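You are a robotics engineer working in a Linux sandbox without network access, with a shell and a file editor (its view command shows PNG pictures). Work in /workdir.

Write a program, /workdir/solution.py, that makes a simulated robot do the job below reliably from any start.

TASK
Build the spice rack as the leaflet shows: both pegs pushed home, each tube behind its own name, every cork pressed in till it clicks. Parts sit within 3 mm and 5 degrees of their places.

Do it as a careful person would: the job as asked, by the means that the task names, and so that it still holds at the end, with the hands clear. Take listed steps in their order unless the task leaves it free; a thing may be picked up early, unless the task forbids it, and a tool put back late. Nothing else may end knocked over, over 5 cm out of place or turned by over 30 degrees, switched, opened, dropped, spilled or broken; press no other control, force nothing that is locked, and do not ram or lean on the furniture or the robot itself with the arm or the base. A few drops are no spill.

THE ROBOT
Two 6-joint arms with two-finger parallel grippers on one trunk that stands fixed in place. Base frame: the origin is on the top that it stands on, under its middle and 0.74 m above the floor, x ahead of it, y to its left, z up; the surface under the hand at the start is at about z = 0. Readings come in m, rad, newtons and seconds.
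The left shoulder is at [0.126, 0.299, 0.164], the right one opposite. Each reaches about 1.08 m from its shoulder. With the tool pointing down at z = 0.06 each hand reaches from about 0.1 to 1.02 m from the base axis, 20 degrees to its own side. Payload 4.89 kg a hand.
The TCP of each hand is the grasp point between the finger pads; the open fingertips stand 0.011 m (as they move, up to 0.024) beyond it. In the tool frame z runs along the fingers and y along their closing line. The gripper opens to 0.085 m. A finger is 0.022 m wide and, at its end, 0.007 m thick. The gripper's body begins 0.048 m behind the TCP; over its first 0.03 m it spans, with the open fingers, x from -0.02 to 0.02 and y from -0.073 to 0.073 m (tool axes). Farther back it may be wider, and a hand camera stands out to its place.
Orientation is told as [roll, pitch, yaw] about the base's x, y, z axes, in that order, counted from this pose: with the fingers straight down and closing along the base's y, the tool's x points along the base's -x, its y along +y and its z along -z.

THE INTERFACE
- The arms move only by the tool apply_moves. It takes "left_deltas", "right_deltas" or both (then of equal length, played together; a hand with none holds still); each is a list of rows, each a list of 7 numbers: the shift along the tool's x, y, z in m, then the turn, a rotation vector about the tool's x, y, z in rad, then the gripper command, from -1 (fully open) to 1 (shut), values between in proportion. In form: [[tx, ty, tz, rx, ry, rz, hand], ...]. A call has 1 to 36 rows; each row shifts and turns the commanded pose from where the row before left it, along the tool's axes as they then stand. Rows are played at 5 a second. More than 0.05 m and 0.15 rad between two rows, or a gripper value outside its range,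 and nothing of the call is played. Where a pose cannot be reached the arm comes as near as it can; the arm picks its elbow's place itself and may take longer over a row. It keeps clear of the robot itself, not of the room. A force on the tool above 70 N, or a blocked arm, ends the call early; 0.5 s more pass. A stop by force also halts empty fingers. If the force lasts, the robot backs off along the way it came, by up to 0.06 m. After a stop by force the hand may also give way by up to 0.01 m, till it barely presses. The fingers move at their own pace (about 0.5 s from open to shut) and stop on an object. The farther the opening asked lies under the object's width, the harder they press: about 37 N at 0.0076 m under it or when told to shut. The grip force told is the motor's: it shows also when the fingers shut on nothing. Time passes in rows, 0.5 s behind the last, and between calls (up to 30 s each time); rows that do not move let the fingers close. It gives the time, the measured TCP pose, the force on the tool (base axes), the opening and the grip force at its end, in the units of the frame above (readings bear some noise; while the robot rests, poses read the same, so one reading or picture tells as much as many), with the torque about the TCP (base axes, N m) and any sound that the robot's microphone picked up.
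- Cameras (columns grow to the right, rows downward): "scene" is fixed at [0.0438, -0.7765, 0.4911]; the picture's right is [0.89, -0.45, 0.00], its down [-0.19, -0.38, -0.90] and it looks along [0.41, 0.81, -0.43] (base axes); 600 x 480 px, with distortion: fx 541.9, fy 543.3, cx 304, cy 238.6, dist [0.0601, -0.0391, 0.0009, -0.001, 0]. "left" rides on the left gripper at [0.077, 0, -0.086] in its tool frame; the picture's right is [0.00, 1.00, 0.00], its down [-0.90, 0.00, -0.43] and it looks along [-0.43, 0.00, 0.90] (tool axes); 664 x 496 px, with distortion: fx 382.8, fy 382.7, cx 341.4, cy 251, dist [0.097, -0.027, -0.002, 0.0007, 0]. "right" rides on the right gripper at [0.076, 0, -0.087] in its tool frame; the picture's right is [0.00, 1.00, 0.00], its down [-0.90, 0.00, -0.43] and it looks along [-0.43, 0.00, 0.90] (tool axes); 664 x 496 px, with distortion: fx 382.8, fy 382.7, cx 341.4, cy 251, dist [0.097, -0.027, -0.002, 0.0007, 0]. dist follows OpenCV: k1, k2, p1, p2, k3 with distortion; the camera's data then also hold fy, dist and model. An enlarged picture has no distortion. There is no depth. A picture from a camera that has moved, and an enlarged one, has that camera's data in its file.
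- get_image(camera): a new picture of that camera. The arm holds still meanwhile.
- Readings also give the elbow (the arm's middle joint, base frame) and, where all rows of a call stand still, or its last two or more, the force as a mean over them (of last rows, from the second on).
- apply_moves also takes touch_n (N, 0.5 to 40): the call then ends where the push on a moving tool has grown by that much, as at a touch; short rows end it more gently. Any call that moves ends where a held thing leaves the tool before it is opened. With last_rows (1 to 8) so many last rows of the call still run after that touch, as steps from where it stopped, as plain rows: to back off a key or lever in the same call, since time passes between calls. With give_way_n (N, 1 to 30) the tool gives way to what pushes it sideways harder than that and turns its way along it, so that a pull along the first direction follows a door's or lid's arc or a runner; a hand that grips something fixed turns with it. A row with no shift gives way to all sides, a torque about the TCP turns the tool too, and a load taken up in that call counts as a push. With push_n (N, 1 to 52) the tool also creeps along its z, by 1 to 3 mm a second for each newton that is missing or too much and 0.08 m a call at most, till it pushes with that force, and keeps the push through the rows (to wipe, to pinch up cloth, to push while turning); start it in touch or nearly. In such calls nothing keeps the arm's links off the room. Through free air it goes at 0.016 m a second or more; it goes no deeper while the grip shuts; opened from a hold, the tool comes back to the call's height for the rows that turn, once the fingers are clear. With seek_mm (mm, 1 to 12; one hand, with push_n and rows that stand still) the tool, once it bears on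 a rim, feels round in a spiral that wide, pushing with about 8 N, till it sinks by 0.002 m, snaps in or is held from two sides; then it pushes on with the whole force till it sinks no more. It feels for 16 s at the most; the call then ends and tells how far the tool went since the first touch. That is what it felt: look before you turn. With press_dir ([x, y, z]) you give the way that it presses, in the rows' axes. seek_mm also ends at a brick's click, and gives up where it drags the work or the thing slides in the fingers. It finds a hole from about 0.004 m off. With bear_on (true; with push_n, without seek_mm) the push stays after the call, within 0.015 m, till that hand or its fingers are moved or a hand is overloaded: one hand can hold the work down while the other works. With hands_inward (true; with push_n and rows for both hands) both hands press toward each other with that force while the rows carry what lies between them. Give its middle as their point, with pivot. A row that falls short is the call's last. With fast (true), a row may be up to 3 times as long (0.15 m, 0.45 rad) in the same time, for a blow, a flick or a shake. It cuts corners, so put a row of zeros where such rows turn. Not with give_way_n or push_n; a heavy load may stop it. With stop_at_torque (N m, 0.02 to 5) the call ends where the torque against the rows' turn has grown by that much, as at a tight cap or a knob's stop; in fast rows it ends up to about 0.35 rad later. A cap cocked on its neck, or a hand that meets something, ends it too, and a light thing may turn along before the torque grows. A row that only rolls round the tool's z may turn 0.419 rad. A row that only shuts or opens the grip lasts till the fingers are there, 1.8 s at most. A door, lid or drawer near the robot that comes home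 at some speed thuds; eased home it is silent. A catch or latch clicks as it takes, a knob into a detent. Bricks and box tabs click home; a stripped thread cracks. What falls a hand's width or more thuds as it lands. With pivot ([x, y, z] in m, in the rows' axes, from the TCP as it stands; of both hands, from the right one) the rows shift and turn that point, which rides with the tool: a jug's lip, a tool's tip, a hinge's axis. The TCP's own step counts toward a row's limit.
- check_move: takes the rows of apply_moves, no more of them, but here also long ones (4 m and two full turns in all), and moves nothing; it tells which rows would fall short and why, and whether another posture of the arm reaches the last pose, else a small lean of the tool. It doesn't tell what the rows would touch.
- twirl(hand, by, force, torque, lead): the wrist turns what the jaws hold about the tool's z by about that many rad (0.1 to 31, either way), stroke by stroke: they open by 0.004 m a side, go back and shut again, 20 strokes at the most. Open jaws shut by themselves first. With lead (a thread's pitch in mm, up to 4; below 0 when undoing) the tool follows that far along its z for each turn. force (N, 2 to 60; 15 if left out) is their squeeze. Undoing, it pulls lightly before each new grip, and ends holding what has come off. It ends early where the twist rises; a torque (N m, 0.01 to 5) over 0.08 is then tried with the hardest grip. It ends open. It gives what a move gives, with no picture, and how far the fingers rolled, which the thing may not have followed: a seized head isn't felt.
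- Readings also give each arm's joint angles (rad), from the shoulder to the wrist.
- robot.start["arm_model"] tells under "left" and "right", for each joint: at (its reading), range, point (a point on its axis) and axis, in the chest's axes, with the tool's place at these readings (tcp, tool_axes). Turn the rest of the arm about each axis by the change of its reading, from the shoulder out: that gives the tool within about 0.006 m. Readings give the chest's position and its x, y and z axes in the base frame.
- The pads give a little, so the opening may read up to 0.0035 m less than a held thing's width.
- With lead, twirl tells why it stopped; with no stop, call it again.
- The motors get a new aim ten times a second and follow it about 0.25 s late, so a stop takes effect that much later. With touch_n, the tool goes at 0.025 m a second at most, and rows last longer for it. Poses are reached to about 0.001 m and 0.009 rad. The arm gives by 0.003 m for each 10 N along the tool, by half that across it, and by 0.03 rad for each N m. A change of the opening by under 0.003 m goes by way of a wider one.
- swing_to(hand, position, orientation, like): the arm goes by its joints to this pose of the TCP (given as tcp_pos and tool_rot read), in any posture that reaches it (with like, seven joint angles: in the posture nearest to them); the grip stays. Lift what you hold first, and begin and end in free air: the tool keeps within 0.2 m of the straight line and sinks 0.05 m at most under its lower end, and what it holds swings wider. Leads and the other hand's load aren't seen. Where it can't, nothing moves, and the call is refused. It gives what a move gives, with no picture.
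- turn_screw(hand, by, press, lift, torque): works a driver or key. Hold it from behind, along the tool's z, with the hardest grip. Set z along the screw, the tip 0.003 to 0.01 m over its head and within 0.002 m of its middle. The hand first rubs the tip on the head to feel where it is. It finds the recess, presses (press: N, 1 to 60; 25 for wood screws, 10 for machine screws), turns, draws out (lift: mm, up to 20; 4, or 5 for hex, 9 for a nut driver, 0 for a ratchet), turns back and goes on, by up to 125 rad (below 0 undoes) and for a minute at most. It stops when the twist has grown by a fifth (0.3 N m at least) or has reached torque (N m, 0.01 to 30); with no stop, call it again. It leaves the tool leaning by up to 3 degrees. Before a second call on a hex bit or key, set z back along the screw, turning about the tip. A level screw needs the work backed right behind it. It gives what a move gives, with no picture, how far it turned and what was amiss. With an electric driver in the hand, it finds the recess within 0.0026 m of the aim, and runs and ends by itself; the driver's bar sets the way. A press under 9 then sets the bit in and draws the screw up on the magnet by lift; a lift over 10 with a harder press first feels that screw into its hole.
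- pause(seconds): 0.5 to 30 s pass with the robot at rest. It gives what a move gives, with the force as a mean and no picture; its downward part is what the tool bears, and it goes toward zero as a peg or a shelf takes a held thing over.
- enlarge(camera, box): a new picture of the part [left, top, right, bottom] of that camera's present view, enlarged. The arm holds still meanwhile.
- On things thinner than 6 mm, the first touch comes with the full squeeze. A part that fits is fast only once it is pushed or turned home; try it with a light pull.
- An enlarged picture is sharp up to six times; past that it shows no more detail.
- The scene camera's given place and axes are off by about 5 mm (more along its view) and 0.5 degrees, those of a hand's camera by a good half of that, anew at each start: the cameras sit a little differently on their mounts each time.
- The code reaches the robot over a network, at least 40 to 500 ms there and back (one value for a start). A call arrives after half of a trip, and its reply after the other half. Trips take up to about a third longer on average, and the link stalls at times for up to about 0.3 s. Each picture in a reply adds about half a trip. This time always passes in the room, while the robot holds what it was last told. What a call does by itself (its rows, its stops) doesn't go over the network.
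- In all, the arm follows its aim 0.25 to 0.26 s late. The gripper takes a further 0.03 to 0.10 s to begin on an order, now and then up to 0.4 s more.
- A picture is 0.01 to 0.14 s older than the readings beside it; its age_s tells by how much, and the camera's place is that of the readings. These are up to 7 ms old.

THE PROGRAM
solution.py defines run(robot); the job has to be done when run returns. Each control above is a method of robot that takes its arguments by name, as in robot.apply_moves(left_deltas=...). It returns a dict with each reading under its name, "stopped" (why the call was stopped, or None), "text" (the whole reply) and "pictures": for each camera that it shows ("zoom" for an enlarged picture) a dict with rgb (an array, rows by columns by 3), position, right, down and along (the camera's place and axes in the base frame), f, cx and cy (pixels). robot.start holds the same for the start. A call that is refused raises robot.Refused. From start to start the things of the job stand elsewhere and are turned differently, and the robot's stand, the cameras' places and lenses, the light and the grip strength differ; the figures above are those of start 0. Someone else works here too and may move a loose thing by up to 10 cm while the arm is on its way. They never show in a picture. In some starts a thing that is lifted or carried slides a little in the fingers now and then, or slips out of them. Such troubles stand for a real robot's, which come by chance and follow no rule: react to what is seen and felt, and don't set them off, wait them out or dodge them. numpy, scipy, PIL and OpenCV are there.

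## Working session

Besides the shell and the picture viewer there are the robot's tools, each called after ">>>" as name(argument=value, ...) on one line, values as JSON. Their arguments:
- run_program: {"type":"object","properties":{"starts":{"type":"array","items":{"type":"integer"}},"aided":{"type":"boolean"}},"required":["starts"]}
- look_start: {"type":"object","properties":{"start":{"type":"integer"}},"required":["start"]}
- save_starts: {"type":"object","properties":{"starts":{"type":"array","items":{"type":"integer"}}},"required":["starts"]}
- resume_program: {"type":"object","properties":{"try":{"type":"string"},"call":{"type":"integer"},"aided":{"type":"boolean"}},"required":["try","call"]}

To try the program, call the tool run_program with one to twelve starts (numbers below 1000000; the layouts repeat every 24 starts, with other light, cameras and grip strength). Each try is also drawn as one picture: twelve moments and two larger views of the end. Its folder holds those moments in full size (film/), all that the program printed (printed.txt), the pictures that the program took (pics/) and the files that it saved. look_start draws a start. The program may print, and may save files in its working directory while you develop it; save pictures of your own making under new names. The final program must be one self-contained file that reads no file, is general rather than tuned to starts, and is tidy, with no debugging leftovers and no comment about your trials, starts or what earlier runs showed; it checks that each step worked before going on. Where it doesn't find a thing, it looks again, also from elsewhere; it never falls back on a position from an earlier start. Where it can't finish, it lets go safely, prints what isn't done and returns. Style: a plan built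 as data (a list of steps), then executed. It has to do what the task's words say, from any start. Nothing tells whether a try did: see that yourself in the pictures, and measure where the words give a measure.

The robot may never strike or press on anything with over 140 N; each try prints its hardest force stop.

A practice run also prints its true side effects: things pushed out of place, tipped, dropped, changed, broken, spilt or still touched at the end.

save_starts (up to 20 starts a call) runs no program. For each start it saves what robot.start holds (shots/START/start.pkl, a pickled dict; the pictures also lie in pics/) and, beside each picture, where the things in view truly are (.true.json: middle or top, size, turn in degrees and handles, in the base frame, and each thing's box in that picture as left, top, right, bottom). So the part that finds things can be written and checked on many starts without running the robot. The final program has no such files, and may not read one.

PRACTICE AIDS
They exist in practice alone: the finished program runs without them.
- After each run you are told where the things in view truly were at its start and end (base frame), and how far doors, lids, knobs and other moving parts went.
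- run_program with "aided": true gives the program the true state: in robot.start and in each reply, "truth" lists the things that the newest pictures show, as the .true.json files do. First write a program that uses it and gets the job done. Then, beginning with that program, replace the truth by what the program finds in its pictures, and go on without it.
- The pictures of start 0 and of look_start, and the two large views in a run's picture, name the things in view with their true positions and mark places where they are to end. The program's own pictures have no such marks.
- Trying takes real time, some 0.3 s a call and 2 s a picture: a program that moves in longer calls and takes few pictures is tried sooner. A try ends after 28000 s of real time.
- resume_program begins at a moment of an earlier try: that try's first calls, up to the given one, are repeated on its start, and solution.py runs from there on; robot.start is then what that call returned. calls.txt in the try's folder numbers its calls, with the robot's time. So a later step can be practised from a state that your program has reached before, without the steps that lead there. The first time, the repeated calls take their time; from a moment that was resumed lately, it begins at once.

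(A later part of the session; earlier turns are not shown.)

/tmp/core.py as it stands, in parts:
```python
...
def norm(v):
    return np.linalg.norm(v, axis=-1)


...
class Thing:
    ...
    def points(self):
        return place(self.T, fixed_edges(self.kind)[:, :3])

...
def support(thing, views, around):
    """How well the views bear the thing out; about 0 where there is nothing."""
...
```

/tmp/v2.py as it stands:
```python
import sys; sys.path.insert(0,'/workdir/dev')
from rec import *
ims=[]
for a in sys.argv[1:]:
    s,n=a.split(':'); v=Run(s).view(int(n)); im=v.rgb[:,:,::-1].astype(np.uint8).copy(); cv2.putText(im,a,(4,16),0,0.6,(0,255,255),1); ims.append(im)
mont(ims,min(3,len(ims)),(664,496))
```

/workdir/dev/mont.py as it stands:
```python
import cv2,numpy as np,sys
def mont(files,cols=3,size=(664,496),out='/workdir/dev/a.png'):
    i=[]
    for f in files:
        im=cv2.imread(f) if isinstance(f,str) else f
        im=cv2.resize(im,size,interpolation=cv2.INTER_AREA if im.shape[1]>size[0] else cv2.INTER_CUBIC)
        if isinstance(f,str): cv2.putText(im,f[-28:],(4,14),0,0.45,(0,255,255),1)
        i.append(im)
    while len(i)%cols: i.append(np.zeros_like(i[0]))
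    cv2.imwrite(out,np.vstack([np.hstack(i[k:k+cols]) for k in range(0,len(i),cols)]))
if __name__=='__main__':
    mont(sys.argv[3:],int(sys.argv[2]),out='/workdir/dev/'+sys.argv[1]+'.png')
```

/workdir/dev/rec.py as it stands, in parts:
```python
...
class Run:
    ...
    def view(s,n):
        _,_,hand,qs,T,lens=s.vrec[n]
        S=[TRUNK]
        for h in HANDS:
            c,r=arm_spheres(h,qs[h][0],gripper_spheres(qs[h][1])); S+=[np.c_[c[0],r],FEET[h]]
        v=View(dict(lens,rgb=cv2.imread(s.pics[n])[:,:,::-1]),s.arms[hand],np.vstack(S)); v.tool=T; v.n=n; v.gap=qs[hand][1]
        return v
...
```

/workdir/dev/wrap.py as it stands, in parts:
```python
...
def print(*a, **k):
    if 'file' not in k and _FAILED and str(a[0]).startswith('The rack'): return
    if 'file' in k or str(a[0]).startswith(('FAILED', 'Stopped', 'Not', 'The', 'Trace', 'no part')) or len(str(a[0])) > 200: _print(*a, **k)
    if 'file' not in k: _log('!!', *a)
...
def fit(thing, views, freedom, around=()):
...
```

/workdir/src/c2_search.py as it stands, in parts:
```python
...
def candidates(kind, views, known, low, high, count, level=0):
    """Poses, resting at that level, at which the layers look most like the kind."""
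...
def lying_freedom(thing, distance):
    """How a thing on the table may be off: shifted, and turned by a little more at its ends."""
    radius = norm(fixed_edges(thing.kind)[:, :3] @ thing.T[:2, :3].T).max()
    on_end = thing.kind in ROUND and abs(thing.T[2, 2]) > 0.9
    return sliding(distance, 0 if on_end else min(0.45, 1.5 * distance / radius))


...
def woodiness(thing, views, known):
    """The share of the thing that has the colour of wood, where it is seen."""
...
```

>>> run_program(starts=[174,181,188,186,200,201,202,203,204,207])

```text
start 174: the program ran to its end; ended at 489 s after 258 calls; force stops 0; side effects: none; picture: runs/030_start174/film.png
truly, at the start (base frame, m): walnut peg middle [0.473, 0.175, 0.008], turned -6.0 degrees; oak upright middle [0.325, -0.377, 0.051], turned 2.0 degrees; walnut peg middle [0.485, -0.066, 0.008], turned -88.0 degrees; oak rail middle [0.408, 0.007, 0.007], turned -88.0 degrees; red pepper tube middle [0.357, 0.322, 0.073], turned -75.0 degrees; oregano tube middle [0.405, 0.364, 0.073], turned -75.0 degrees; turmeric tube middle [0.342, 0.374, 0.073], turned -75.0 degrees; cajun tube middle [0.391, 0.416, 0.073], turned -75.0 degrees; garlic tube middle [0.328, 0.426, 0.073], turned -75.0 degrees; cayenne tube middle [0.371, 0.27, 0.073], turned -75.0 degrees; curry tube middle [0.42, 0.312, 0.073], turned -75.0 degrees; cork stopper middle [0.327, -0.213, 0.013], turned -85.0 degrees; cork stopper middle [0.471, -0.181, 0.013], turned -106.0 degrees; cork stopper middle [0.533, -0.435, 0.013], turned -158.0 degrees; cork stopper middle [0.28, -0.306, 0.013], turned 81.0 degrees; cork stopper middle [0.518, -0.28, 0.013], turned 56.0 degrees
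truly, at the end (base frame, m): slate plinth middle [0.307, 0.001, 0.012], turned -93.0 degrees; oak upright middle [0.327, 0.158, 0.061], turned 87.0 degrees; walnut peg middle [0.294, -0.156, 0.094], turned -93.0 degrees; oak upright middle [0.308, -0.158, 0.061], turned 87.0 degrees; walnut peg middle [0.313, 0.159, 0.094], turned -93.0 degrees; oak rail middle [0.318, 0.0, 0.083], turned -93.0 degrees; red pepper tube middle [0.357, 0.322, 0.073], turned -75.0 degrees; oregano tube middle [0.405, 0.364, 0.073], turned -75.0 degrees; turmeric tube middle [0.342, 0.374, 0.073], turned -75.0 degrees; cajun tube middle [0.391, 0.416, 0.073], turned -75.0 degrees; garlic tube middle [0.328, 0.426, 0.073], turned -75.0 degrees; cayenne tube middle [0.371, 0.27, 0.073], turned -75.0 degrees; curry tube middle [0.42, 0.312, 0.073], turned -75.0 degrees; cork stopper middle [0.094, -0.29, 0.013], turned -69.0 degrees; cork stopper middle [0.327, -0.213, 0.013], turned -85.0 degrees; cork stopper middle [0.471, -0.181, 0.013], turned -106.0 degrees
The rack is built.
real 1006s cpu 106s calls 258 pics 49

start 181: the program ran to its end; ended at 849 s after 460 calls; force stops 0; side effects: none; picture: runs/030_start181/film.png
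truly, at the start (base frame, m): slate plinth middle [0.159, 0.132, 0.012], turned -176.0 degrees; oak upright middle [0.355, -0.179, 0.051], turned -97.0 degrees; walnut peg middle [0.473, -0.02, 0.008], turned -132.0 degrees; oak upright middle [0.218, -0.101, 0.051], turned 73.0 degrees; walnut peg middle [0.488, -0.141, 0.008], turned 87.0 degrees; oak rail middle [0.399, 0.05, 0.007], turned -90.0 degrees; red pepper tube middle [0.347, 0.373, 0.073], turned -111.0 degrees; oregano tube middle [0.411, 0.377, 0.073], turned -111.0 degrees; turmeric tube middle [0.366, 0.423, 0.073], turned -111.0 degrees; cajun tube middle [0.43, 0.428, 0.073], turned -111.0 degrees; garlic tube middle [0.385, 0.474, 0.073], turned -111.0 degrees; cayenne tube middle [0.328, 0.322, 0.073], turned -111.0 degrees; curry tube middle [0.392, 0.327, 0.073], turned -111.0 degrees; cork stopper middle [0.319, -0.031, 0.013], turned -120.0 degrees; cork stopper middle [0.279, -0.2, 0.013], turned -75.0 degrees; cork stopper middle [0.219, 0.025, 0.013], turned -62.0 degrees
truly, at the end (base frame, m): slate plinth middle [0.159, 0.132, 0.012], turned -176.0 degrees; oak upright middle [0.317, 0.131, 0.061], turned -176.0 degrees; walnut peg middle [0.317, 0.146, 0.094], turned -177.0 degrees; oak upright middle [0.002, 0.111, 0.061], turned 4.0 degrees; walnut peg middle [0.001, 0.125, 0.094], turned 4.0 degrees; oak rail middle [0.159, 0.121, 0.083], turned 4.0 degrees; red pepper tube middle [0.347, 0.373, 0.073], turned -111.0 degrees; oregano tube middle [0.411, 0.377, 0.073], turned -111.0 degrees; turmeric tube middle [0.366, 0.423, 0.073], turned -111.0 degrees; cajun tube middle [0.43, 0.428, 0.073], turned -111.0 degrees; garlic tube middle [0.385, 0.474, 0.073], turned -111.0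 degrees; cayenne tube middle [0.328, 0.322, 0.073], turned -111.0 degrees; curry tube middle [0.392, 0.327, 0.073], turned -111.0 degrees; cork stopper middle [0.319, -0.031, 0.013], turned -120.0 degrees; cork stopper middle [0.279, -0.2, 0.013], turned -75.0 degrees; cork stopper middle [0.219, 0.025, 0.013], turned -62.0 degrees
The rack is built.
real 1657s cpu 166s calls 460 pics 72

start 188: the program ran to its end; ended at 830 s after 372 calls; force stops 0; side effects: none; picture: runs/030_start188/film.png
truly, at the start (base frame, m): slate plinth middle [0.191, 0.095, 0.012], turned 87.0 degrees; oak upright middle [0.208, -0.275, 0.051], turned -20.0 degrees; walnut peg middle [0.453, 0.098, 0.008], turned 21.0 degrees; oak upright middle [0.617, -0.26, 0.051], turned 158.0 degrees; walnut peg middle [0.477, -0.064, 0.008], turned 34.0 degrees; oak rail middle [0.362, -0.017, 0.007], turned -97.0 degrees; red pepper tube middle [0.361, 0.296, 0.073], turned -80.0 degrees; oregano tube middle [0.413, 0.332, 0.073], turned -80.0 degrees; turmeric tube middle [0.352, 0.349, 0.073], turned -80.0 degrees; cajun tube middle [0.404, 0.385, 0.073], turned -80.0 degrees; garlic tube middle [0.342, 0.402, 0.073], turned -80.0 degrees; cayenne tube middle [0.37, 0.242, 0.073], turned -80.0 degrees; curry tube middle [0.422, 0.279, 0.073], turned -80.0 degrees; cork stopper middle [0.365, -0.341, 0.013], turned 1.0 degrees; cork stopper middle [0.402, -0.448, 0.013], turned 87.0 degrees; cork stopper middle [0.222, -0.127, 0.013], turned -156.0 degrees
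truly, at the end (base frame, m): slate plinth middle [0.191, 0.095, 0.012], turned 87.0 degrees; oak upright middle [0.173, -0.062, 0.061], turned 88.0 degrees; walnut peg middle [0.201, 0.252, 0.094], turned -2.0 degrees; oak upright middle [0.187, 0.253, 0.061], turned 88.0 degrees; walnut peg middle [0.187, -0.063, 0.094], turned -92.0 degrees; oak rail middle [0.18, 0.095, 0.083], turned -92.0 degrees; red pepper tube middle [0.361, 0.296, 0.073], turned -80.0 degrees; oregano tube middle [0.413, 0.332, 0.073], turned -80.0 degrees; turmeric tube middle [0.352, 0.349, 0.073], turned -80.0 degrees; cajun tube middle [0.404, 0.385, 0.073], turned -80.0 degrees; garlic tube middle [0.342, 0.402, 0.073], turned -80.0 degrees; cayenne tube middle [0.37, 0.242, 0.073], turned -80.0 degrees; curry tube middle [0.422, 0.279, 0.073], turned -80.0 degrees; cork stopper middle [0.365, -0.341, 0.013], turned 1.0 degrees; cork stopper middle [0.402, -0.448, 0.013], turned 87.0 degrees; cork stopper middle [0.222, -0.127, 0.013], turned -156.0 degrees
The rack is built.
real 1560s cpu 184s calls 372 pics 65

start 186: the program ran to its end; ended at 542 s after 276 calls; force stops 0; side effects: none; picture: runs/030_start186/film.png
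truly, at the start (base frame, m): slate plinth middle [0.187, 0.078, 0.012], turned 79.0 degrees; oak upright middle [0.41, -0.201, 0.051], turned 63.0 degrees; walnut peg middle [0.413, 0.054, 0.008], turned -75.0 degrees; oak upright middle [0.286, -0.283, 0.051], turned 126.0 degrees; walnut peg middle [0.446, -0.022, 0.008], turned -63.0 degrees; oak rail middle [0.331, -0.027, 0.007], turned 90.0 degrees; red pepper tube middle [0.331, 0.33, 0.073], turned -89.0 degrees; oregano tube middle [0.389, 0.358, 0.073], turned -89.0 degrees; turmeric tube middle [0.33, 0.384, 0.073], turned -89.0 degrees; cajun tube middle [0.388, 0.412, 0.073], turned -89.0 degrees; garlic tube middle [0.329, 0.438, 0.073], turned -89.0 degrees; cayenne tube middle [0.332, 0.276, 0.073], turned -89.0 degrees; curry tube middle [0.389, 0.304, 0.073], turned -89.0 degrees; cork stopper middle [0.435, -0.075, 0.013], turned 93.0 degrees; cork stopper middle [0.15, -0.269, 0.013], turned -89.0 degrees; cork stopper middle [0.269, -0.42, 0.013], turned -178.0 degrees
truly, at the end (base frame, m): slate plinth middle [0.187, 0.078, 0.012], turned 79.0 degrees; oak upright middle [0.147, -0.075, 0.061], turned 79.0 degrees; walnut peg middle [0.16, -0.078, 0.094], turned 79.0 degrees; oak upright middle [0.205, 0.236, 0.061], turned -101.0 degrees; walnut peg middle [0.219, 0.233, 0.094], turned 79.0 degrees; oak rail middle [0.175, 0.08, 0.083], turned 79.0 degrees; red pepper tube middle [0.331, 0.33, 0.073], turned -89.0 degrees; oregano tube middle [0.389, 0.358, 0.073], turned -89.0 degrees; turmeric tube middle [0.33, 0.384, 0.073], turned -89.0 degrees; cajun tube middle [0.388, 0.412, 0.073], turned -89.0 degrees; garlic tube middle [0.329, 0.438, 0.073], turned -89.0 degrees; cayenne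 tube middle [0.332, 0.276, 0.073], turned -89.0 degrees; curry tube middle [0.389, 0.304, 0.073], turned -89.0 degrees; cork stopper middle [0.435, -0.075, 0.013], turned 93.0 degrees; cork stopper middle [0.15, -0.269, 0.013], turned -89.0 degrees; cork stopper middle [0.177, -0.399, 0.013], turned -163.0 degrees
The rack is built.
real 1060s cpu 105s calls 276 pics 51

start 200: the program ran to its end; ended at 590 s after 337 calls; force stops 0; side effects: none; picture: runs/030_start200/film.png
truly, at the start (base frame, m): slate plinth middle [0.291, 0.1, 0.012], turned -88.0 degrees; oak upright middle [0.208, -0.166, 0.051], turned 120.0 degrees; walnut peg middle [0.473, 0.218, 0.008], turned -102.0 degrees; oak upright middle [0.357, -0.143, 0.051], turned -7.0 degrees; walnut peg middle [0.482, 0.037, 0.008], turned 105.0 degrees; oak rail middle [0.401, 0.081, 0.007], turned -90.0 degrees; red pepper tube middle [0.349, 0.383, 0.073], turned -72.0 degrees; oregano tube middle [0.396, 0.427, 0.073], turned -72.0 degrees; turmeric tube middle [0.332, 0.434, 0.073], turned -72.0 degrees; cajun tube middle [0.378, 0.478, 0.073], turned -72.0 degrees; garlic tube middle [0.315, 0.485, 0.073], turned -72.0 degrees; cayenne tube middle [0.366, 0.332, 0.073], turned -72.0 degrees; curry tube middle [0.413, 0.375, 0.073], turned -72.0 degrees; cork stopper middle [0.177, 0.142, 0.013], turned -179.0 degrees; cork stopper middle [0.129, 0.034, 0.013], turned 58.0 degrees; cork stopper middle [0.517, -0.243, 0.013], turned 2.0 degrees
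truly, at the end (base frame, m): slate plinth middle [0.291, 0.1, 0.012], turned -88.0 degrees; oak upright middle [0.298, 0.258, 0.061], turned 92.0 degrees; walnut peg middle [0.284, 0.258, 0.094], turned -88.0 degrees; oak upright middle [0.307, -0.057, 0.061], turned -88.0 degrees; walnut peg middle [0.293, -0.058, 0.094], turned -88.0 degrees; oak rail middle [0.303, 0.1, 0.083], turned -88.0 degrees; red pepper tube middle [0.349, 0.383, 0.073], turned -72.0 degrees; oregano tube middle [0.396, 0.427, 0.073], turned -72.0 degrees; turmeric tube middle [0.332, 0.434, 0.073], turned -72.0 degrees; cajun tube middle [0.378, 0.478, 0.073], turned -72.0 degrees; garlic tube middle [0.315, 0.485, 0.073], turned -72.0 degrees; cayenne tube middle [0.366, 0.332, 0.073], turned -72.0 degrees; curry tube middle [0.413, 0.375, 0.073], turned -72.0 degrees; cork stopper middle [0.177, 0.142, 0.013], turned -179.0 degrees; cork stopper middle [0.129, 0.034, 0.013], turned 58.0 degrees; cork stopper middle [0.517, -0.243, 0.013], turned 2.0 degrees
The rack is built.
real 1176s cpu 119s calls 337 pics 54

start 201: the program ran to its end; ended at 606 s after 305 calls; force stops 0; side effects: none; picture: runs/030_start201/film.png
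truly, at the start (base frame, m): slate plinth middle [0.213, 0.059, 0.012], turned -94.0 degrees; oak upright middle [0.13, -0.299, 0.051], turned -40.0 degrees; walnut peg middle [0.487, 0.169, 0.008], turned -54.0 degrees; oak upright middle [0.214, -0.28, 0.051], turned -79.0 degrees; walnut peg middle [0.484, -0.022, 0.008], turned -135.0 degrees; oak rail middle [0.402, 0.091, 0.007], turned -89.0 degrees; red pepper tube middle [0.293, 0.392, 0.073], turned -96.0 degrees; oregano tube middle [0.353, 0.412, 0.073], turned -96.0 degrees; turmeric tube middle [0.299, 0.445, 0.073], turned -96.0 degrees; cajun tube middle [0.359, 0.466, 0.073], turned -96.0 degrees; garlic tube middle [0.305, 0.499, 0.073], turned -96.0 degrees; cayenne tube middle [0.287, 0.338, 0.073], turned -96.0 degrees; curry tube middle [0.347, 0.358, 0.073], turned -96.0 degrees; cork stopper middle [0.314, -0.127, 0.013], turned 78.0 degrees; cork stopper middle [0.31, -0.008, 0.013], turned 115.0 degrees; cork stopper middle [0.176, -0.231, 0.013], turned 10.0 degrees
truly, at the end (base frame, m): slate plinth middle [0.213, 0.059, 0.012], turned -94.0 degrees; oak upright middle [0.211, -0.099, 0.061], turned -94.0 degrees; walnut peg middle [0.222, 0.217, 0.094], turned 176.0 degrees; oak upright middle [0.236, 0.216, 0.061], turned -95.0 degrees; walnut peg middle [0.198, -0.098, 0.094], turned -94.0 degrees; oak rail middle [0.224, 0.058, 0.083], turned -94.0 degrees; red pepper tube middle [0.293, 0.392, 0.073], turned -96.0 degrees; oregano tube middle [0.353, 0.412, 0.073], turned -96.0 degrees; turmeric tube middle [0.299, 0.445, 0.073], turned -96.0 degrees; cajun tube middle [0.359, 0.466, 0.073], turned -96.0 degrees; garlic tube middle [0.305, 0.499, 0.073], turned -96.0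 degrees; cayenne tube middle [0.287, 0.338, 0.073], turned -96.0 degrees; curry tube middle [0.347, 0.358, 0.073], turned -96.0 degrees; cork stopper middle [0.314, -0.127, 0.013], turned 78.0 degrees; cork stopper middle [0.31, -0.008, 0.013], turned 115.0 degrees; cork stopper middle [0.176, -0.231, 0.013], turned 10.0 degrees
The rack is built.
real 1264s cpu 146s calls 305 pics 53

start 202: the program ran to its end; ended at 429 s after 151 calls; force stops 0; side effects: none; picture: runs/030_start202/film.png
truly, at the start (base frame, m): slate plinth middle [0.29, 0.015, 0.012], turned -89.0 degrees; oak upright middle [0.199, -0.094, 0.051], turned 4.0 degrees; walnut peg middle [0.477, 0.138, 0.008], turned -62.0 degrees; oak upright middle [0.339, -0.214, 0.051], turned -43.0 degrees; walnut peg middle [0.491, -0.075, 0.008], turned -103.0 degrees; oak rail middle [0.405, 0.002, 0.007], turned -89.0 degrees; red pepper tube middle [0.398, 0.298, 0.073], turned -101.0 degrees; oregano tube middle [0.46, 0.314, 0.073], turned -101.0 degrees; turmeric tube middle [0.407, 0.351, 0.073], turned -101.0 degrees; cajun tube middle [0.469, 0.367, 0.073], turned -101.0 degrees; garlic tube middle [0.417, 0.404, 0.073], turned -101.0 degrees; cayenne tube middle [0.388, 0.245, 0.073], turned -101.0 degrees; curry tube middle [0.45, 0.26, 0.073], turned -101.0 degrees; cork stopper middle [0.147, -0.321, 0.013], turned -11.0 degrees; cork stopper middle [0.505, -0.249, 0.013], turned 33.0 degrees; cork stopper middle [0.396, -0.398, 0.013], turned -17.0 degrees
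truly, at the end (base frame, m): slate plinth middle [0.289, 0.015, 0.012], turned -89.0 degrees; oak upright middle [0.335, -0.196, 0.023], turned 91.0 degrees; walnut peg middle [0.477, 0.138, 0.008], turned -62.0 degrees; oak upright middle [0.297, 0.173, 0.061], turned 91.0 degrees; walnut peg middle [0.491, -0.075, 0.008], turned -103.0 degrees; oak rail middle [0.405, 0.002, 0.007], turned -89.0 degrees; red pepper tube middle [0.398, 0.298, 0.073], turned -101.0 degrees; oregano tube middle [0.46, 0.314, 0.073], turned -101.0 degrees; turmeric tube middle [0.407, 0.351, 0.073], turned -101.0 degrees; cajun tube middle [0.469, 0.367, 0.073], turned -101.0 degrees; garlic tube middle [0.417, 0.404, 0.073], turned -101.0 degrees; cayenne tube middle [0.388, 0.245, 0.073], turned -101.0 degrees; curry tube middle [0.45, 0.26, 0.073], turned -101.0 degrees; cork stopper middle [0.147, -0.321, 0.013], turned -11.0 degrees; cork stopper middle [0.505, -0.249, 0.013], turned 33.0 degrees; cork stopper middle [0.396, -0.398, 0.013], turned -17.0 degrees
FAILED upright 2
Not done: upright 2, rail, peg 1, peg 2, tube 1, tube 2, tube 3, tube 4, tube 5, tube 6, tube 7, cork 1, cork 2, cork 3, cork 4, cork 5, cork 6, cork 7
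real 969s cpu 214s calls 151 pics 30

start 203: the program ran to its end; ended at 874 s after 360 calls; force stops 0; side effects: none; picture: runs/030_start203/film.png
truly, at the start (base frame, m): slate plinth middle [0.284, -0.003, 0.012], turned -95.0 degrees; oak upright middle [0.457, -0.19, 0.051], turned -139.0 degrees; walnut peg middle [0.479, 0.11, 0.008], turned -98.0 degrees; oak upright middle [0.645, -0.312, 0.051], turned -155.0 degrees; walnut peg middle [0.479, -0.048, 0.008], turned -34.0 degrees; oak rail middle [0.391, 0.006, 0.007], turned -89.0 degrees; red pepper tube middle [0.397, 0.282, 0.073], turned -76.0 degrees; oregano tube middle [0.447, 0.322, 0.073], turned -76.0 degrees; turmeric tube middle [0.384, 0.335, 0.073], turned -76.0 degrees; cajun tube middle [0.434, 0.375, 0.073], turned -76.0 degrees; garlic tube middle [0.371, 0.387, 0.073], turned -76.0 degrees; cayenne tube middle [0.41, 0.23, 0.073], turned -76.0 degrees; curry tube middle [0.46, 0.27, 0.073], turned -76.0 degrees; cork stopper middle [0.181, -0.108, 0.013], turned 61.0 degrees; cork stopper middle [0.217, -0.388, 0.013], turned 85.0 degrees; cork stopper middle [0.308, -0.309, 0.013], turned 64.0 degrees
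truly, at the end (base frame, m): slate plinth middle [0.284, -0.003, 0.012], turned -95.0 degrees; oak upright middle [0.282, -0.161, 0.061], turned -95.0 degrees; walnut peg middle [0.294, 0.154, 0.094], turned -95.0 degrees; oak upright middle [0.308, 0.153, 0.061], turned -95.0 degrees; walnut peg middle [0.268, -0.16, 0.094], turned 85.0 degrees; oak rail middle [0.295, -0.004, 0.083], turned -95.0 degrees; red pepper tube middle [0.397, 0.282, 0.073], turned -76.0 degrees; oregano tube middle [0.447, 0.322, 0.073], turned -76.0 degrees; turmeric tube middle [0.384, 0.335, 0.073], turned -76.0 degrees; cajun tube middle [0.434, 0.375, 0.073], turned -76.0 degrees; garlic tube middle [0.371, 0.387, 0.073], turned -76.0 degrees; cayenne tube middle [0.41, 0.23, 0.073], turned -76.0 degrees; curry tube middle [0.46, 0.27, 0.073], turned -76.0 degrees; cork stopper middle [0.181, -0.108, 0.013], turned 61.0 degrees; cork stopper middle [0.217, -0.388, 0.013], turned 85.0 degrees; cork stopper middle [0.308, -0.309, 0.013], turned 64.0 degrees
The rack is built.
real 1497s cpu 164s calls 360 pics 60

start 204: the program ran to its end; ended at 661 s after 322 calls; force stops 0; side effects: none; picture: runs/030_start204/film.png
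truly, at the start (base frame, m): slate plinth middle [0.291, 0.0, 0.012], turned -92.0 degrees; oak upright middle [0.255, -0.235, 0.051], turned -1.0 degrees; walnut peg middle [0.453, 0.014, 0.008], turned 34.0 degrees; oak upright middle [0.448, -0.165, 0.051], turned -133.0 degrees; walnut peg middle [0.402, -0.108, 0.008], turned 114.0 degrees; red pepper tube middle [0.372, 0.282, 0.073], turned -74.0 degrees; oregano tube middle [0.42, 0.324, 0.073], turned -74.0 degrees; turmeric tube middle [0.357, 0.334, 0.073], turned -74.0 degrees; cajun tube middle [0.406, 0.376, 0.073], turned -74.0 degrees; garlic tube middle [0.343, 0.386, 0.073], turned -74.0 degrees; cayenne tube middle [0.386, 0.23, 0.073], turned -74.0 degrees; curry tube middle [0.435, 0.272, 0.073], turned -74.0 degrees; cork stopper middle [0.222, -0.328, 0.013], turned -83.0 degrees; cork stopper middle [0.553, -0.342, 0.013], turned -176.0 degrees; cork stopper middle [0.33, -0.391, 0.013], turned -13.0 degrees; cork stopper middle [0.316, -0.469, 0.013], turned -49.0 degrees
truly, at the end (base frame, m): slate plinth middle [0.291, 0.0, 0.012], turned -92.0 degrees; oak upright middle [0.307, 0.157, 0.061], turned 88.0 degrees; walnut peg middle [0.292, 0.158, 0.094], turned -92.0 degrees; oak upright middle [0.297, -0.159, 0.061], turned 88.0 degrees; walnut peg middle [0.282, -0.159, 0.094], turned 178.0 degrees; oak rail middle [0.302, 0.0, 0.083], turned -92.0 degrees; red pepper tube middle [0.372, 0.282, 0.073], turned -74.0 degrees; oregano tube middle [0.42, 0.324, 0.073], turned -74.0 degrees; turmeric tube middle [0.357, 0.334, 0.073], turned -74.0 degrees; cajun tube middle [0.406, 0.376, 0.073], turned -74.0 degrees; garlic tube middle [0.343, 0.386, 0.073], turned -74.0 degrees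; cayenne tube middle [0.386, 0.23, 0.073], turned -74.0 degrees; curry tube middle [0.435, 0.272, 0.073], turned -74.0 degrees; cork stopper middle [0.222, -0.328, 0.013], turned -83.0 degrees; cork stopper middle [0.553, -0.342, 0.013], turned -176.0 degrees; cork stopper middle [0.33, -0.391, 0.013], turned -13.0 degrees
The rack is built.
real 1323s cpu 157s calls 322 pics 60

start 207: the program ran to its end; ended at 1553 s after 671 calls; force stops 0; side effects: none; picture: runs/030_start207/film.png
truly, at the start (base frame, m): slate plinth middle [0.333, 0.068, 0.012], turned -98.0 degrees; oak upright middle [0.221, 0.024, 0.051], turned -39.0 degrees; walnut peg middle [0.452, 0.243, 0.008], turned 113.0 degrees; oak upright middle [0.348, -0.158, 0.051], turned 21.0 degrees; walnut peg middle [0.459, -0.051, 0.008], turned 178.0 degrees; oak rail middle [0.132, 0.134, 0.007], turned -91.0 degrees; red pepper tube middle [0.39, 0.394, 0.073], turned -91.0 degrees; oregano tube middle [0.448, 0.42, 0.073], turned -91.0 degrees; turmeric tube middle [0.39, 0.448, 0.073], turned -91.0 degrees; cajun tube middle [0.449, 0.474, 0.073], turned -91.0 degrees; garlic tube middle [0.391, 0.502, 0.073], turned -91.0 degrees; cayenne tube middle [0.389, 0.34, 0.073], turned -91.0 degrees; curry tube middle [0.447, 0.366, 0.073], turned -91.0 degrees; cork stopper middle [0.254, -0.171, 0.013], turned -116.0 degrees; cork stopper middle [0.236, -0.069, 0.013], turned 177.0 degrees; cork stopper middle [0.159, -0.102, 0.013], turned 129.0 degrees
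truly, at the end (base frame, m): slate plinth middle [0.333, 0.068, 0.012], turned -98.0 degrees; oak upright middle [0.323, -0.09, 0.061], turned -98.0 degrees; walnut peg middle [0.336, -0.072, 0.098], turned -15.0 degrees; oak upright middle [0.365, 0.223, 0.061], turned 82.0 degrees; walnut peg middle [0.351, 0.225, 0.094], turned -98.0 degrees; oak rail middle [0.344, 0.067, 0.083], turned -98.0 degrees; red pepper tube middle [0.39, 0.394, 0.073], turned -91.0 degrees; oregano tube middle [0.448, 0.42, 0.073], turned -91.0 degrees; turmeric tube middle [0.39, 0.448, 0.073], turned -91.0 degrees; cajun tube middle [0.449, 0.474, 0.073], turned -91.0 degrees; garlic tube middle [0.391, 0.502, 0.073], turned -91.0 degrees; cayenne tube middle [0.389, 0.34, 0.073], turned -91.0 degrees; curry tube middle [0.447, 0.366, 0.073], turned -91.0 degrees; cork stopper middle [0.254, -0.171, 0.013], turned -116.0 degrees; cork stopper middle [0.236, -0.069, 0.013], turned 177.0 degrees; cork stopper middle [0.182, -0.28, 0.013], turned -80.0 degrees
FAILED peg 2
real 2398s cpu 325s calls 671 pics 171
```

```bash
cd /workdir; python3 dev/sum.py 030 | cut -c1-1500
```

```text
# 030_start174 upright 1@56 L !!! INJECT upright 1 row 9/17 at [320. 12 !the upright slipped out of the fingers L s0.1 o1.1 | upright 2@96 R !!! INJECT upright 2 row 5/22 at [ 334. - !the upright slipped out of the fingers R s-0.1 o1.8 | peg 1@158 R !!! INJECT peg 1 row 3/14 at [463. -67. 1 !the peg slipped out of the fingers R s16.3 o15.3 PT o-0.1 | peg 2@206 R !!! INJECT peg 2 row 11/23 at [453.  91.  thud !the peg slipped out of the fingers L HOLDv46[2.4, 0.1, 0.1, 1.0, -2.2, 4.4] s14.1 o14.5 PT o-0.2 !!! The rack is built.
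# 030_start181 upright 1@56 L !!! INJECT upright 1 row 12/20 at [316. 1 thud !the upright slipped out of the fingers L s-0.1 o2.3 | upright 2@96 L/90 !!! INJECT upright 2 row 4/24 at [336.  2 thud !the upright slipped out of the fingers L/45 !the fingers met something on their way t L/45 !the fingers met something on their way t L/45 s1.3 R/15 !no room to put the upright in that way s-0.1 R/15 !no room to put the upright in that way s-0.1 L/8 rim s0.4 o2.3 | rail@242 L !the rail slipped out of the fingers L s-0.1 o0.4 | peg 1@280 L !!! INJECT peg 1 row 15/21 at [372. 105.  thud !the peg slipped out of the fingers R s15.2 o17.5 PT o-0.3 | peg 2@329 R/8 !!! INJECT peg 2 row 7/14 at [406.  64. 1 thud !the peg slipped out of the fingers R/8 !no room to grip the peg that way R/15 rim rim rim rim rim s33.6 !stopped 34 mm short of its seat rim rim rim rim rim s33.4 !stopped 33 mm short of its seat HOLDv69[-0.8, -0.2, 3.9, -0.1, -1.8, 3.6] s12.9 o13.4 PT o0.9 !!! The rack is built.
# 030_start186 upright 1@56 L !!! INJECT upright 1 row 11/20 at [ 205.  thud !the upright slipped out of the fingers R s-0.3 o0.1 | upright 2@98 R !!! INJECT upright 2 row 26/29 at [204. 2 !the upright slipped out of the fingers R !the upright lies another way than it see R s2.5 o1.3 PT o1.5 | peg 1@175 R !!! INJECT peg 1 row 17/36 at [289.  -3.  thud !the peg slipped out of the fingers R s15.1 o14.0 PT o0.8 | peg 2@222 L !!! INJECT peg 2 row 2/27 at [425. -31. 1 !the peg slipped out of the fingers R s14.8 o16.0 PT o-0.2 !!! The rack is built.
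# 030_start188 upright 1@56 L !!! INJECT upright 1 row 8/26 at [ 204. - !the upright slipped out of the fingers L/45 HOLDv21[-1.1, 0.5, 0.3, 2.1, -25.7, 0.8] s0.3 R s0.2 o0.1 | upright 2@122 R/8 !!! INJECT upright 2 row 5/33 at [ 616. - thud !the upright slipped out of the fingers DRAG !the upright could not be gripped where i DRAG !the upright could not be gripped where i R/90 HOLDv36[-0.9, 0.5, 4.6, -1.1, 36.9, -3.8] s-1.0 L/45 s0.4 R s0.1 o0.3 | peg 1@258 R !!! INJECT peg 1 row 6/16 at [452. -70. 1 thud !the peg slipped out of the fingers R !the peg is not where it was R s12.6 o13.8 PT o1.9 | peg 2@318 R !!! INJECT peg 2 row 10/17 at [326. 194.  thud !the peg slipped out of the fingers R s13.5 o12.5 PT o1.1 !!! The rack is built.
# 030_start200 upright 1@56 L !!! INJECT upright 1 row 10/24 at [382.   thud !the upright slipped out of the fingers L/45 !the upright lies another way than it see R/45 HOLDv22[-2.4, -0.5, 0.0, 0.8, -0.8, 0.7] s0.0 R s0.0 o1.4 | upright 2@121 R !!! INJECT upright 2 row 16/23 at [306. - thud !the upright slipped out of the fingers R s0.3 o0.6 | rail@161 R s5.4 o0.5 PT o0.0 | peg 1@188 R !!! INJECT peg 1 row 5/12 at [413. 234. 1 thud !the peg slipped out of the fingers R rim rim rim rim rim s34.0 !stopped 34 mm short of its seat rim rim s15.1 o17.8 PT o0.9 | peg 2@287 R !!! INJECT peg 2 row 28/31 at [282. -58.  !the peg slipped out of the fingers R s14.2 o14.5 PT o0.3 !!! The rack is built.
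# 030_start201 upright 1@56 L !!! INJECT upright 1 row 3/24 at [ 224. - !the upright slipped out of the fingers L s0.0 o0.4 | upright 2@102 L/8 !!! INJECT upright 2 row 22/28 at [ 210.  thud !the upright slipped out of the fingers R/135 HOLDv28[-0.6, -0.1, 0.3, -2.1, 25.5, 1.8] s-1.3 R/45 s0.6 L/8 s0.1 o0.9 | peg 1@205 L !!! INJECT peg 1 row 3/14 at [469. 155. 1 thud !the peg slipped out of the fingers L s14.7 o14.2 PT o-0.2 | peg 2@253 L !!! INJECT peg 2 row 6/26 at [457. -14. 1 thud !the peg slipped out of the fingers R s14.3 o15.3 PT o0.5 !!! The rack is built.
# 030_start202 upright 1@56 L !!! INJECT upright 1 row 10/23 at [286.   !the upright slipped out of the fingers L/45 s0.4 L HOLDv23[-2.5, -0.1, 0.0, -0.2, 3.2, -5.7] s-0.1 o1.7 | upright 2@116 L !!! INJECT upright 2 row 19/23 at [ 306.  !the upright slipped out of the fingers L/45 !the upright lies another way than it see !no upright can be reached !no upright can be reached !no upright can be reached !no upright can be reached !no upright can be reached !no upright can be reached !no upright can be reached !!! FAILED upright 2 !upright 2, rail, peg 1, peg 2, tube 1, t
# 030_start203 upright 1@56 L !!! INJECT upright 1 row 14/20 at [309. 1 thud !the upright slipped out of the fingers L/90 !the upright lies another way than it see L/90 s-0.1 R/8 HOLDv24[-0.8, 0.3, 3.2, 1.3, -0.7, -2.6] rim s0.2 o-0.1 | upright 2@129 R/45 !!! INJECT upright 2 row 12/20 at [281. 2 thud !the upright slipped out of the fingers R/90 !the upright slipped out of the fingers R/90 s0.6 R/45 s1.2 L s-0.1 o1.5 | peg 1@261 L !!! INJECT peg 1 row 4/16 at [463. -57. 1 thud !the peg slipped out of the fingers R s14.1 o13.0 PT o-0.3 | peg 2@310 R !!! INJECT peg 2 row 14/25 at [417. -87.  thud !the peg slipped out of the fingers R s15.2 o15.4 PT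 o-0.4 !!! The rack is built.
# 030_start204 upright 1@56 L !!! INJECT upright 1 row 7/19 at [418. -1 thud !the upright slipped out of the fingers L s0.2 o-0.9 | upright 2@96 L/135 !!! INJECT upright 2 row 4/15 at [411.  6 thud !the upright slipped out of the fingers L/90 s0.2 L/45 s0.1 R s0.1 o-1.7 | peg 1@198 R !!! INJECT peg 1 row 24/29 at [302. 137.  !the peg slipped out of the fingers oNone L s14.3 o14.8 PT o0.6 | peg 2@247 R !!! INJECT peg 2 row 13/23 at [375.  94.  thud !the peg slipped out of the fingers L/30 s18.7 o17.2 PT o0.4 !!! The rack is built.
# 030_start207 upright 1@56 L !!! INJECT upright 1 row 10/22 at [402.   thud !the upright slipped out of the fingers L s0.1 o0.9 | upright 2@96 L !!! INJECT upright 2 row 12/19 at [318. - thud !the upright slipped out of the fingers R s-0.1 o0.5 | peg 1@158 R !!! INJECT peg 1 row 10/19 at [422. 103.  thud !the peg slipped out of the fingers R s13.7 o14.0 PT o-0.5 | peg 2@209 R/8 !!! INJECT peg 2 row 25/28 at [299. -81.  !the peg slipped out of the fingers oNone DRAG !no way to grip the peg, nor to draw it o oNone oNone oNone DRAG !no way to grip the peg, nor to draw it o oNone L/135 !the peg is not where it was DRAG !no way to grip the peg, nor to draw it o oNone DRAG !no way to grip the peg, nor to draw it o oNone oNone DRAG !no way to grip the peg, nor to draw it o oNone oNone DRAG !no way to grip the peg, nor to draw it o oNone oNone oNone DRAG !no way to grip the peg, nor to draw it o !!! FAILED peg 2
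```

```bash
cd /workdir; awk '/== upright 2/,0' runs/030_start202/log.txt | grep -v "fit take_stock" | cut -c1-170 | head -30; echo; awk '/== peg 2/,0' runs/030_start207/log.txt | grep  "^pick\|measure_part\|!!" | cut -c1-150 | head -30; python3 /tmp/v2.py 030_start202:26 030_start202:28 030_start202:29 030_start207:41 030_start207:42 030_start207:43
```

```text
== upright 2 call 116 t=228
pick upright  at [ 240.  -340.    50.5] left cost 0.9 lean 0 call 118
   fit measure_part upright v[25] s=0.85 d=[ 0.4  0.  -0.   0.  -0.   1.4]
   call 121 t=239 left pick F=[ 0.3 -0.2  0.5] gap=0.034
   call 123 t=242 left pick F=[-0.2 -0.2  0.7] gap=0.0182
!! INJECT upright 2 row 19/23 at [ 306. -142.  173.]
!! upright 2: the upright slipped out of the fingers
   fit follow_rack plinth v[26, 27, 28] s=0.76 d=[ 1.3  1.7  0.3  0.4  0.  -1.5]
stock {'plinth': 1, 'leaflet': 1, 'rail': 1, 'block': 1, 'holder': 1, 'tube': 7, 'upright': 2, 'peg': 2, 'cork': 7} [  20. -596.] [748. 590.]
pick upright  at [ 336.4 -198.5    9. ] left cost 8.5 lean 45 call 142
   fit measure_part upright v[29] s=0.39 d=[  3.3   0.    3.3  17.9   0.  -18. ]
!! upright 2: the upright lies another way than it seemed
   call 144 t=304 left glide F=[-1.4 -0.3 -0.4] gap=0.0599 left hand out of reach, approached as far as the arm can: row 4 (row 4: joint 3 at its end (1 is at the should
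!! upright 2: no upright can be reached
   call 145 t=322 left glide F=[ 0.2  0.  -0.4] gap=0.0599 left hand out of reach, approached as far as the arm can: row 1 (row 1: joint 3 at its end (1 is at the should
!! upright 2: no upright can be reached
   call 146 t=340 left glide F=[-0.4  0.  -0.3] gap=0.0599 left hand out of reach, approached as far as the arm can: row 1 (row 1: joint 3 at its end (1 is at the should
!! upright 2: no upright can be reached
   call 147 t=358 left glide F=[ 0.6 -0.4 -0.7] gap=0.0599 left hand out of reach, approached as far as the arm can: row 2 (row 2: joint 3 at its end (1 is at the should
!! upright 2: no upright can be reached
   call 148 t=376 left glide F=[-0.6  0.   0.7] gap=0.0599 left hand out of reach, approached as far as the arm can: row 2 (row 2: joint 3 at its end (1 is at the should
!! upright 2: no upright can be reached
   call 149 t=395 left glide F=[-0.9 -0.6 -0.2] gap=0.0599 left hand out of reach, approached as far as the arm can: row 2 (row 2: joint 3 at its end (1 is at the should
!! upright 2: no upright can be reached
   call 150 t=413 left glide F=[ 0.  -0.3 -0.6] gap=0.0599 left hand out of reach, approached as far as the arm can: row 2 (row 2: joint 3 at its end (1 is at the should
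!! upright 2: no upright can be reached
   call 151 t=429 left glide F=[0.  0.  0.2] gap=0.0599 left hand out of reach, approached as far as the arm can: row 2 (row 2: joint 3 at its end (1 is at the should
!! FAILED upright 2
!! Not done: upright 2, rail, peg 1, peg 2, tube 1, tube 2, tube 3, tube 4, tube 5, tube 6, tube 7, cork 1, cork 2, cork 3, cork 4, cork 5, cork 6, cork 7

pick peg  at [451.  243.4   8. ] right cost 1.6 lean 8 call 211
   fit measure_part peg v[41] s=0.68 d=[ 0.2 -1.5  0.   0.7 -0.  -4.6]
!! INJECT peg 2 row 25/28 at [299. -81. 190.]
!! peg 2: the peg slipped out of the fingers
pick-drag peg [659.2 262.    8. ]
!! peg 2: no way to grip the peg, nor to draw it out
pick-drag peg [551.5 257.9   8. ]
!! peg 2: no way to grip the peg, nor to draw it out
pick peg  at [552.3 262.1  32.1] left cost 6.2 lean 135 call 394
   fit measure_part peg v[91] s=0.03 d=[   5.8   -2.9    5.9  179.4   -0.4 -178.2]
!! peg 2: the peg is not where it was
pick-drag peg [594.1 259.    8. ]
!! peg 2: no way to grip the peg, nor to draw it out
pick-drag peg [657.6 258.8   8. ]
!! peg 2: no way to grip the peg, nor to draw it out
pick-drag peg [559.4 256.3   8. ]
!! peg 2: no way to grip the peg, nor to draw it out
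pick-drag peg [555.8 257.7   8. ]
!! peg 2: no way to grip the peg, nor to draw it out
pick-drag peg [542.2 234.8   8.3]
!! peg 2: no way to grip the peg, nor to draw it out
!! FAILED peg 2
```

View /workdir/dev/a.png

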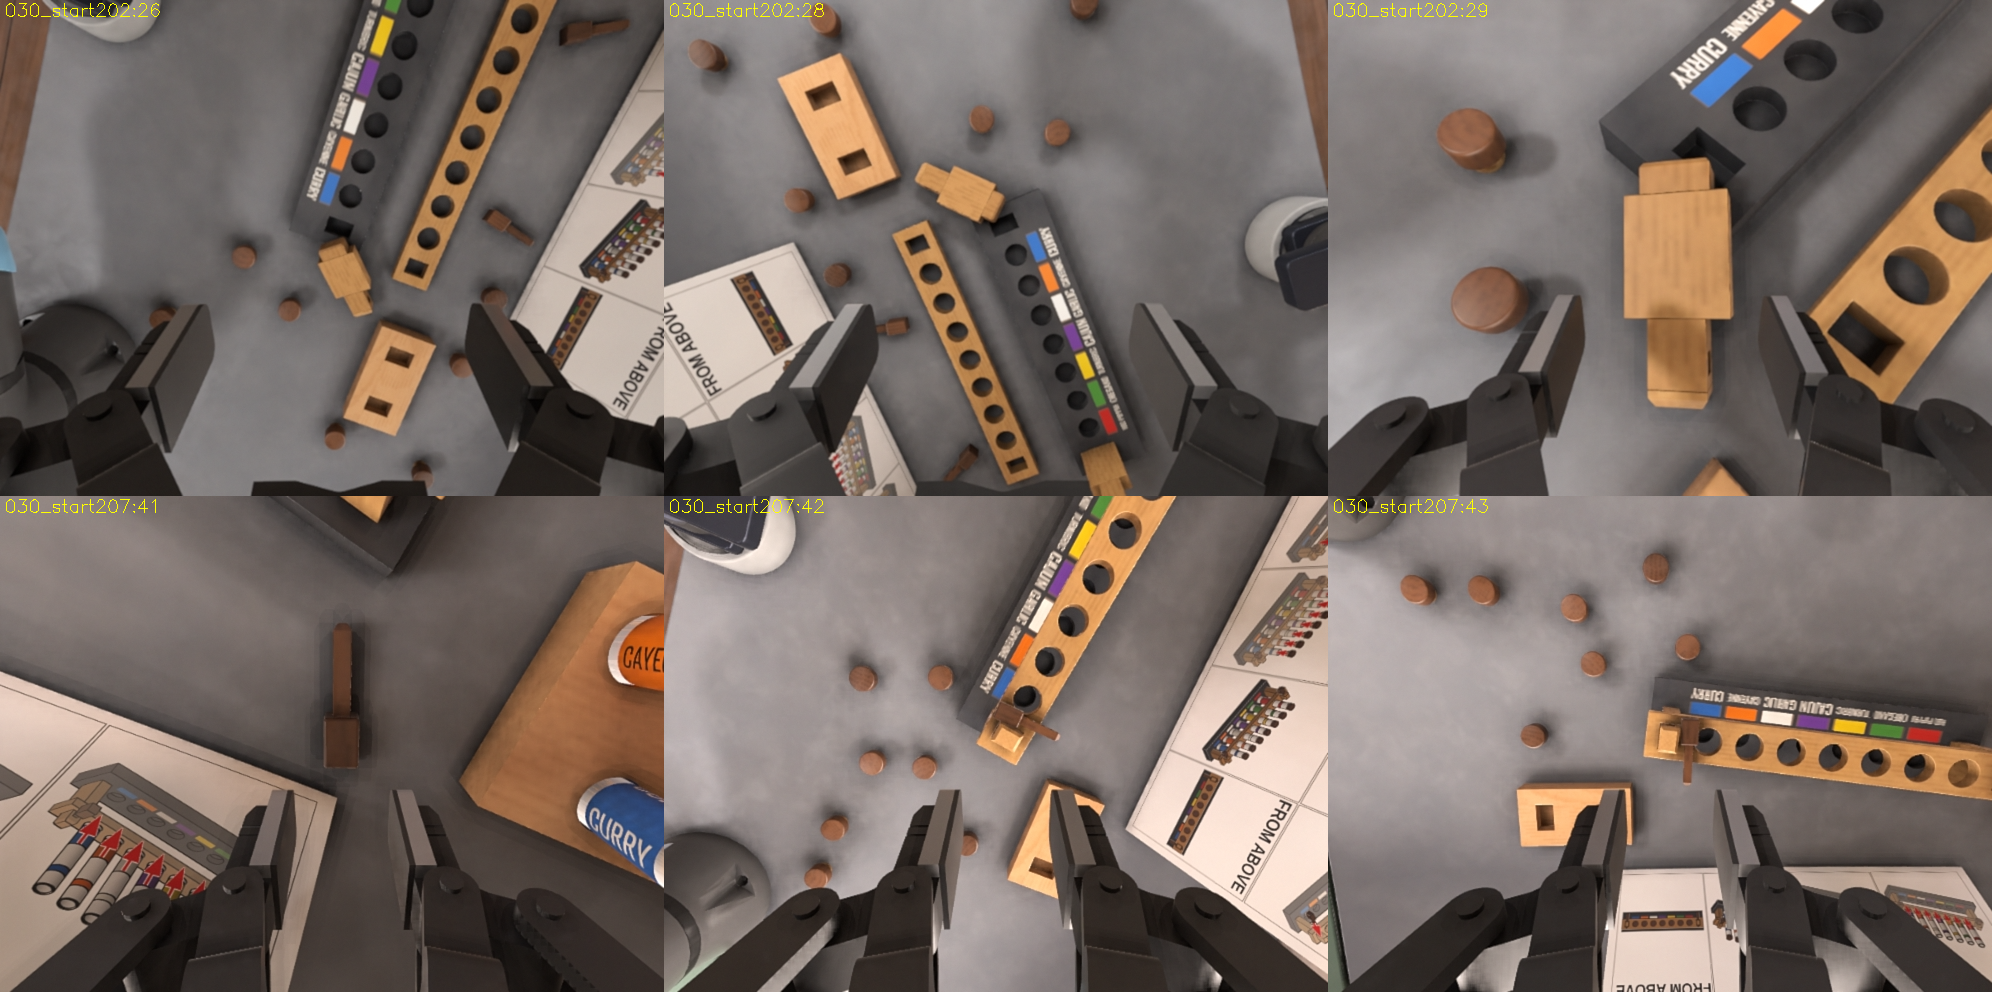

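```bash
cd /workdir; cat > /tmp/s3.py <<'E'
import sys,time; sys.path.insert(0,'/workdir/dev')
from rec import *
r=Run('030_start207'); st=[s for s in r.states if s[1]=='peg 2'][0]
known=[Thing(k,T,n,b) for k,T,n,b in st[3] if b or k!='peg']
base=[t for t in known if t.kind=='rail'][0]
for ns in [(42,43,44),range(45,53),range(56,64)]:
    views=[r.view(n) for n in ns]
    low, high = base.points.min(axis=0)[:2] - 0.05, base.points.max(axis=0)[:2] + 0.05
    for T in candidates('peg', views, known, low, high, 8, base.top):
        t=Thing('peg',T); m=t.middle; w=woodiness(t,views,known); s=fit(t,views,lying_freedom(t,.008),known)
        if s>.3 or norm(m[:2]-[.336,-.072])<.02: print(m*1e3,t.middle*1e3,t.T[:3,1],f'w{w:.2f} s{s:.2f}',np.array([support(t,[v],known) for v in views]))
    print()
E
python3 /tmp/s3.py; python3 /tmp/v2.py 030_start207:91 030_start207:45 030_start207:47
```

```text
[320.92 114.14  98.  ] [317.74 111.31  98.  ] [-0.17 -0.99  0.  ] w0.93 s0.43 [0.21 0.5  0.39]
[320.93 154.34  98.  ] [322.36 157.2   98.  ] [0.09 1.   0.  ] w0.49 s0.51 [0.   0.49 0.44]
[285.92 146.64  98.  ] [294.32 143.3   98.  ] [-0.13 -0.99  0.  ] w0.00 s0.35 [0.   0.35 0.  ]
[358.43 -35.66  98.  ] [356.86 -38.18  98.  ] [0.03 1.   0.  ] w0.02 s0.38 [0.29 0.42 0.38]
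[305.93 124.34  98.  ] [314.3  124.07  98.  ] [-0.13  0.99  0.  ] w0.02 s0.39 [0.15 0.47 0.  ]
[293.42 126.64  98.  ] [296.59 126.11  98.  ] [-0.08 -1.    0.  ] w0.00 s0.38 [0.15 0.42 0.  ]
[ 406.02 -135.77   98.  ] [ 406.48 -133.17   98.  ] [ 1.   -0.08  0.  ] w0.56 s0.43 [0.29 0.51 0.41]
[305.92 149.14  98.  ] [309.12 143.    98.  ] [-0.06 -1.    0.  ] w0.00 s0.45 [0.   0.45 0.  ]
[300.93  14.24 122.1 ] [307.6    7.61 122.1 ] [0. 0. 1.] w0.06 s0.36 [0.54 0.11 0.55]

[335.92 186.64  98.  ] [332.59 190.22  98.  ] [ 0.02 -1.    0.  ] w0.63 s0.32 [0.57 0.   0.19 0.2  0.   0.   0.   0.33]
[308.42 119.14  98.  ] [308.94 115.95  98.  ] [-0.11 -0.99  0.  ] w0.26 s0.31 [0.   0.   0.11 0.42 0.   0.   0.   0.35]
[320.93 129.34  98.  ] [327.23 132.92  98.  ] [0.19 0.98 0.  ] w0.21 s0.31 [0.   0.   0.21 0.21 0.   0.   0.   0.48]
[330.93 -55.76 122.1 ] [337.07 -61.12 122.1 ] [-0.  0.  1.] w0.58 s0.07 [ 0.    0.    0.05  0.02  0.18  0.   -0.04  0.16]

[315.93 136.84  98.  ] [314.7  133.96  98.  ] [0.12 0.99 0.  ] w0.09 s0.33 [0.41 0.   0.03 0.22 0.   0.   0.   0.47]
[300.92 121.64  98.  ] [297.6 120.4  98. ] [-0.07 -1.    0.  ] w0.35 s0.36 [0.2  0.   0.   0.39 0.   0.   0.   0.38]
[285.93 121.84  98.  ] [286.75 122.18  98.  ] [0.12 0.99 0.  ] w0.05 s0.30 [ 0.    0.33 -0.    0.34  0.    0.    0.    0.24]
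[285.92 121.64  98.  ] [294.38 117.12  98.  ] [-0.18 -0.98  0.  ] w0.00 s0.34 [ 0.18  0.   -0.    0.33  0.    0.    0.    0.37]
[328.42 169.14  98.  ] [330.3  169.03  98.  ] [-0.04 -1.    0.  ] w0.42 s0.34 [0.31 0.   0.06 0.16 0.   0.   0.   0.52]
[325.93 -55.76 122.1 ] [324.23 -53.05 122.1 ] [0. 0. 1.] w0.61 s0.06 [ 0.    0.    0.12  0.1   0.02  0.   -0.07  0.13]
```

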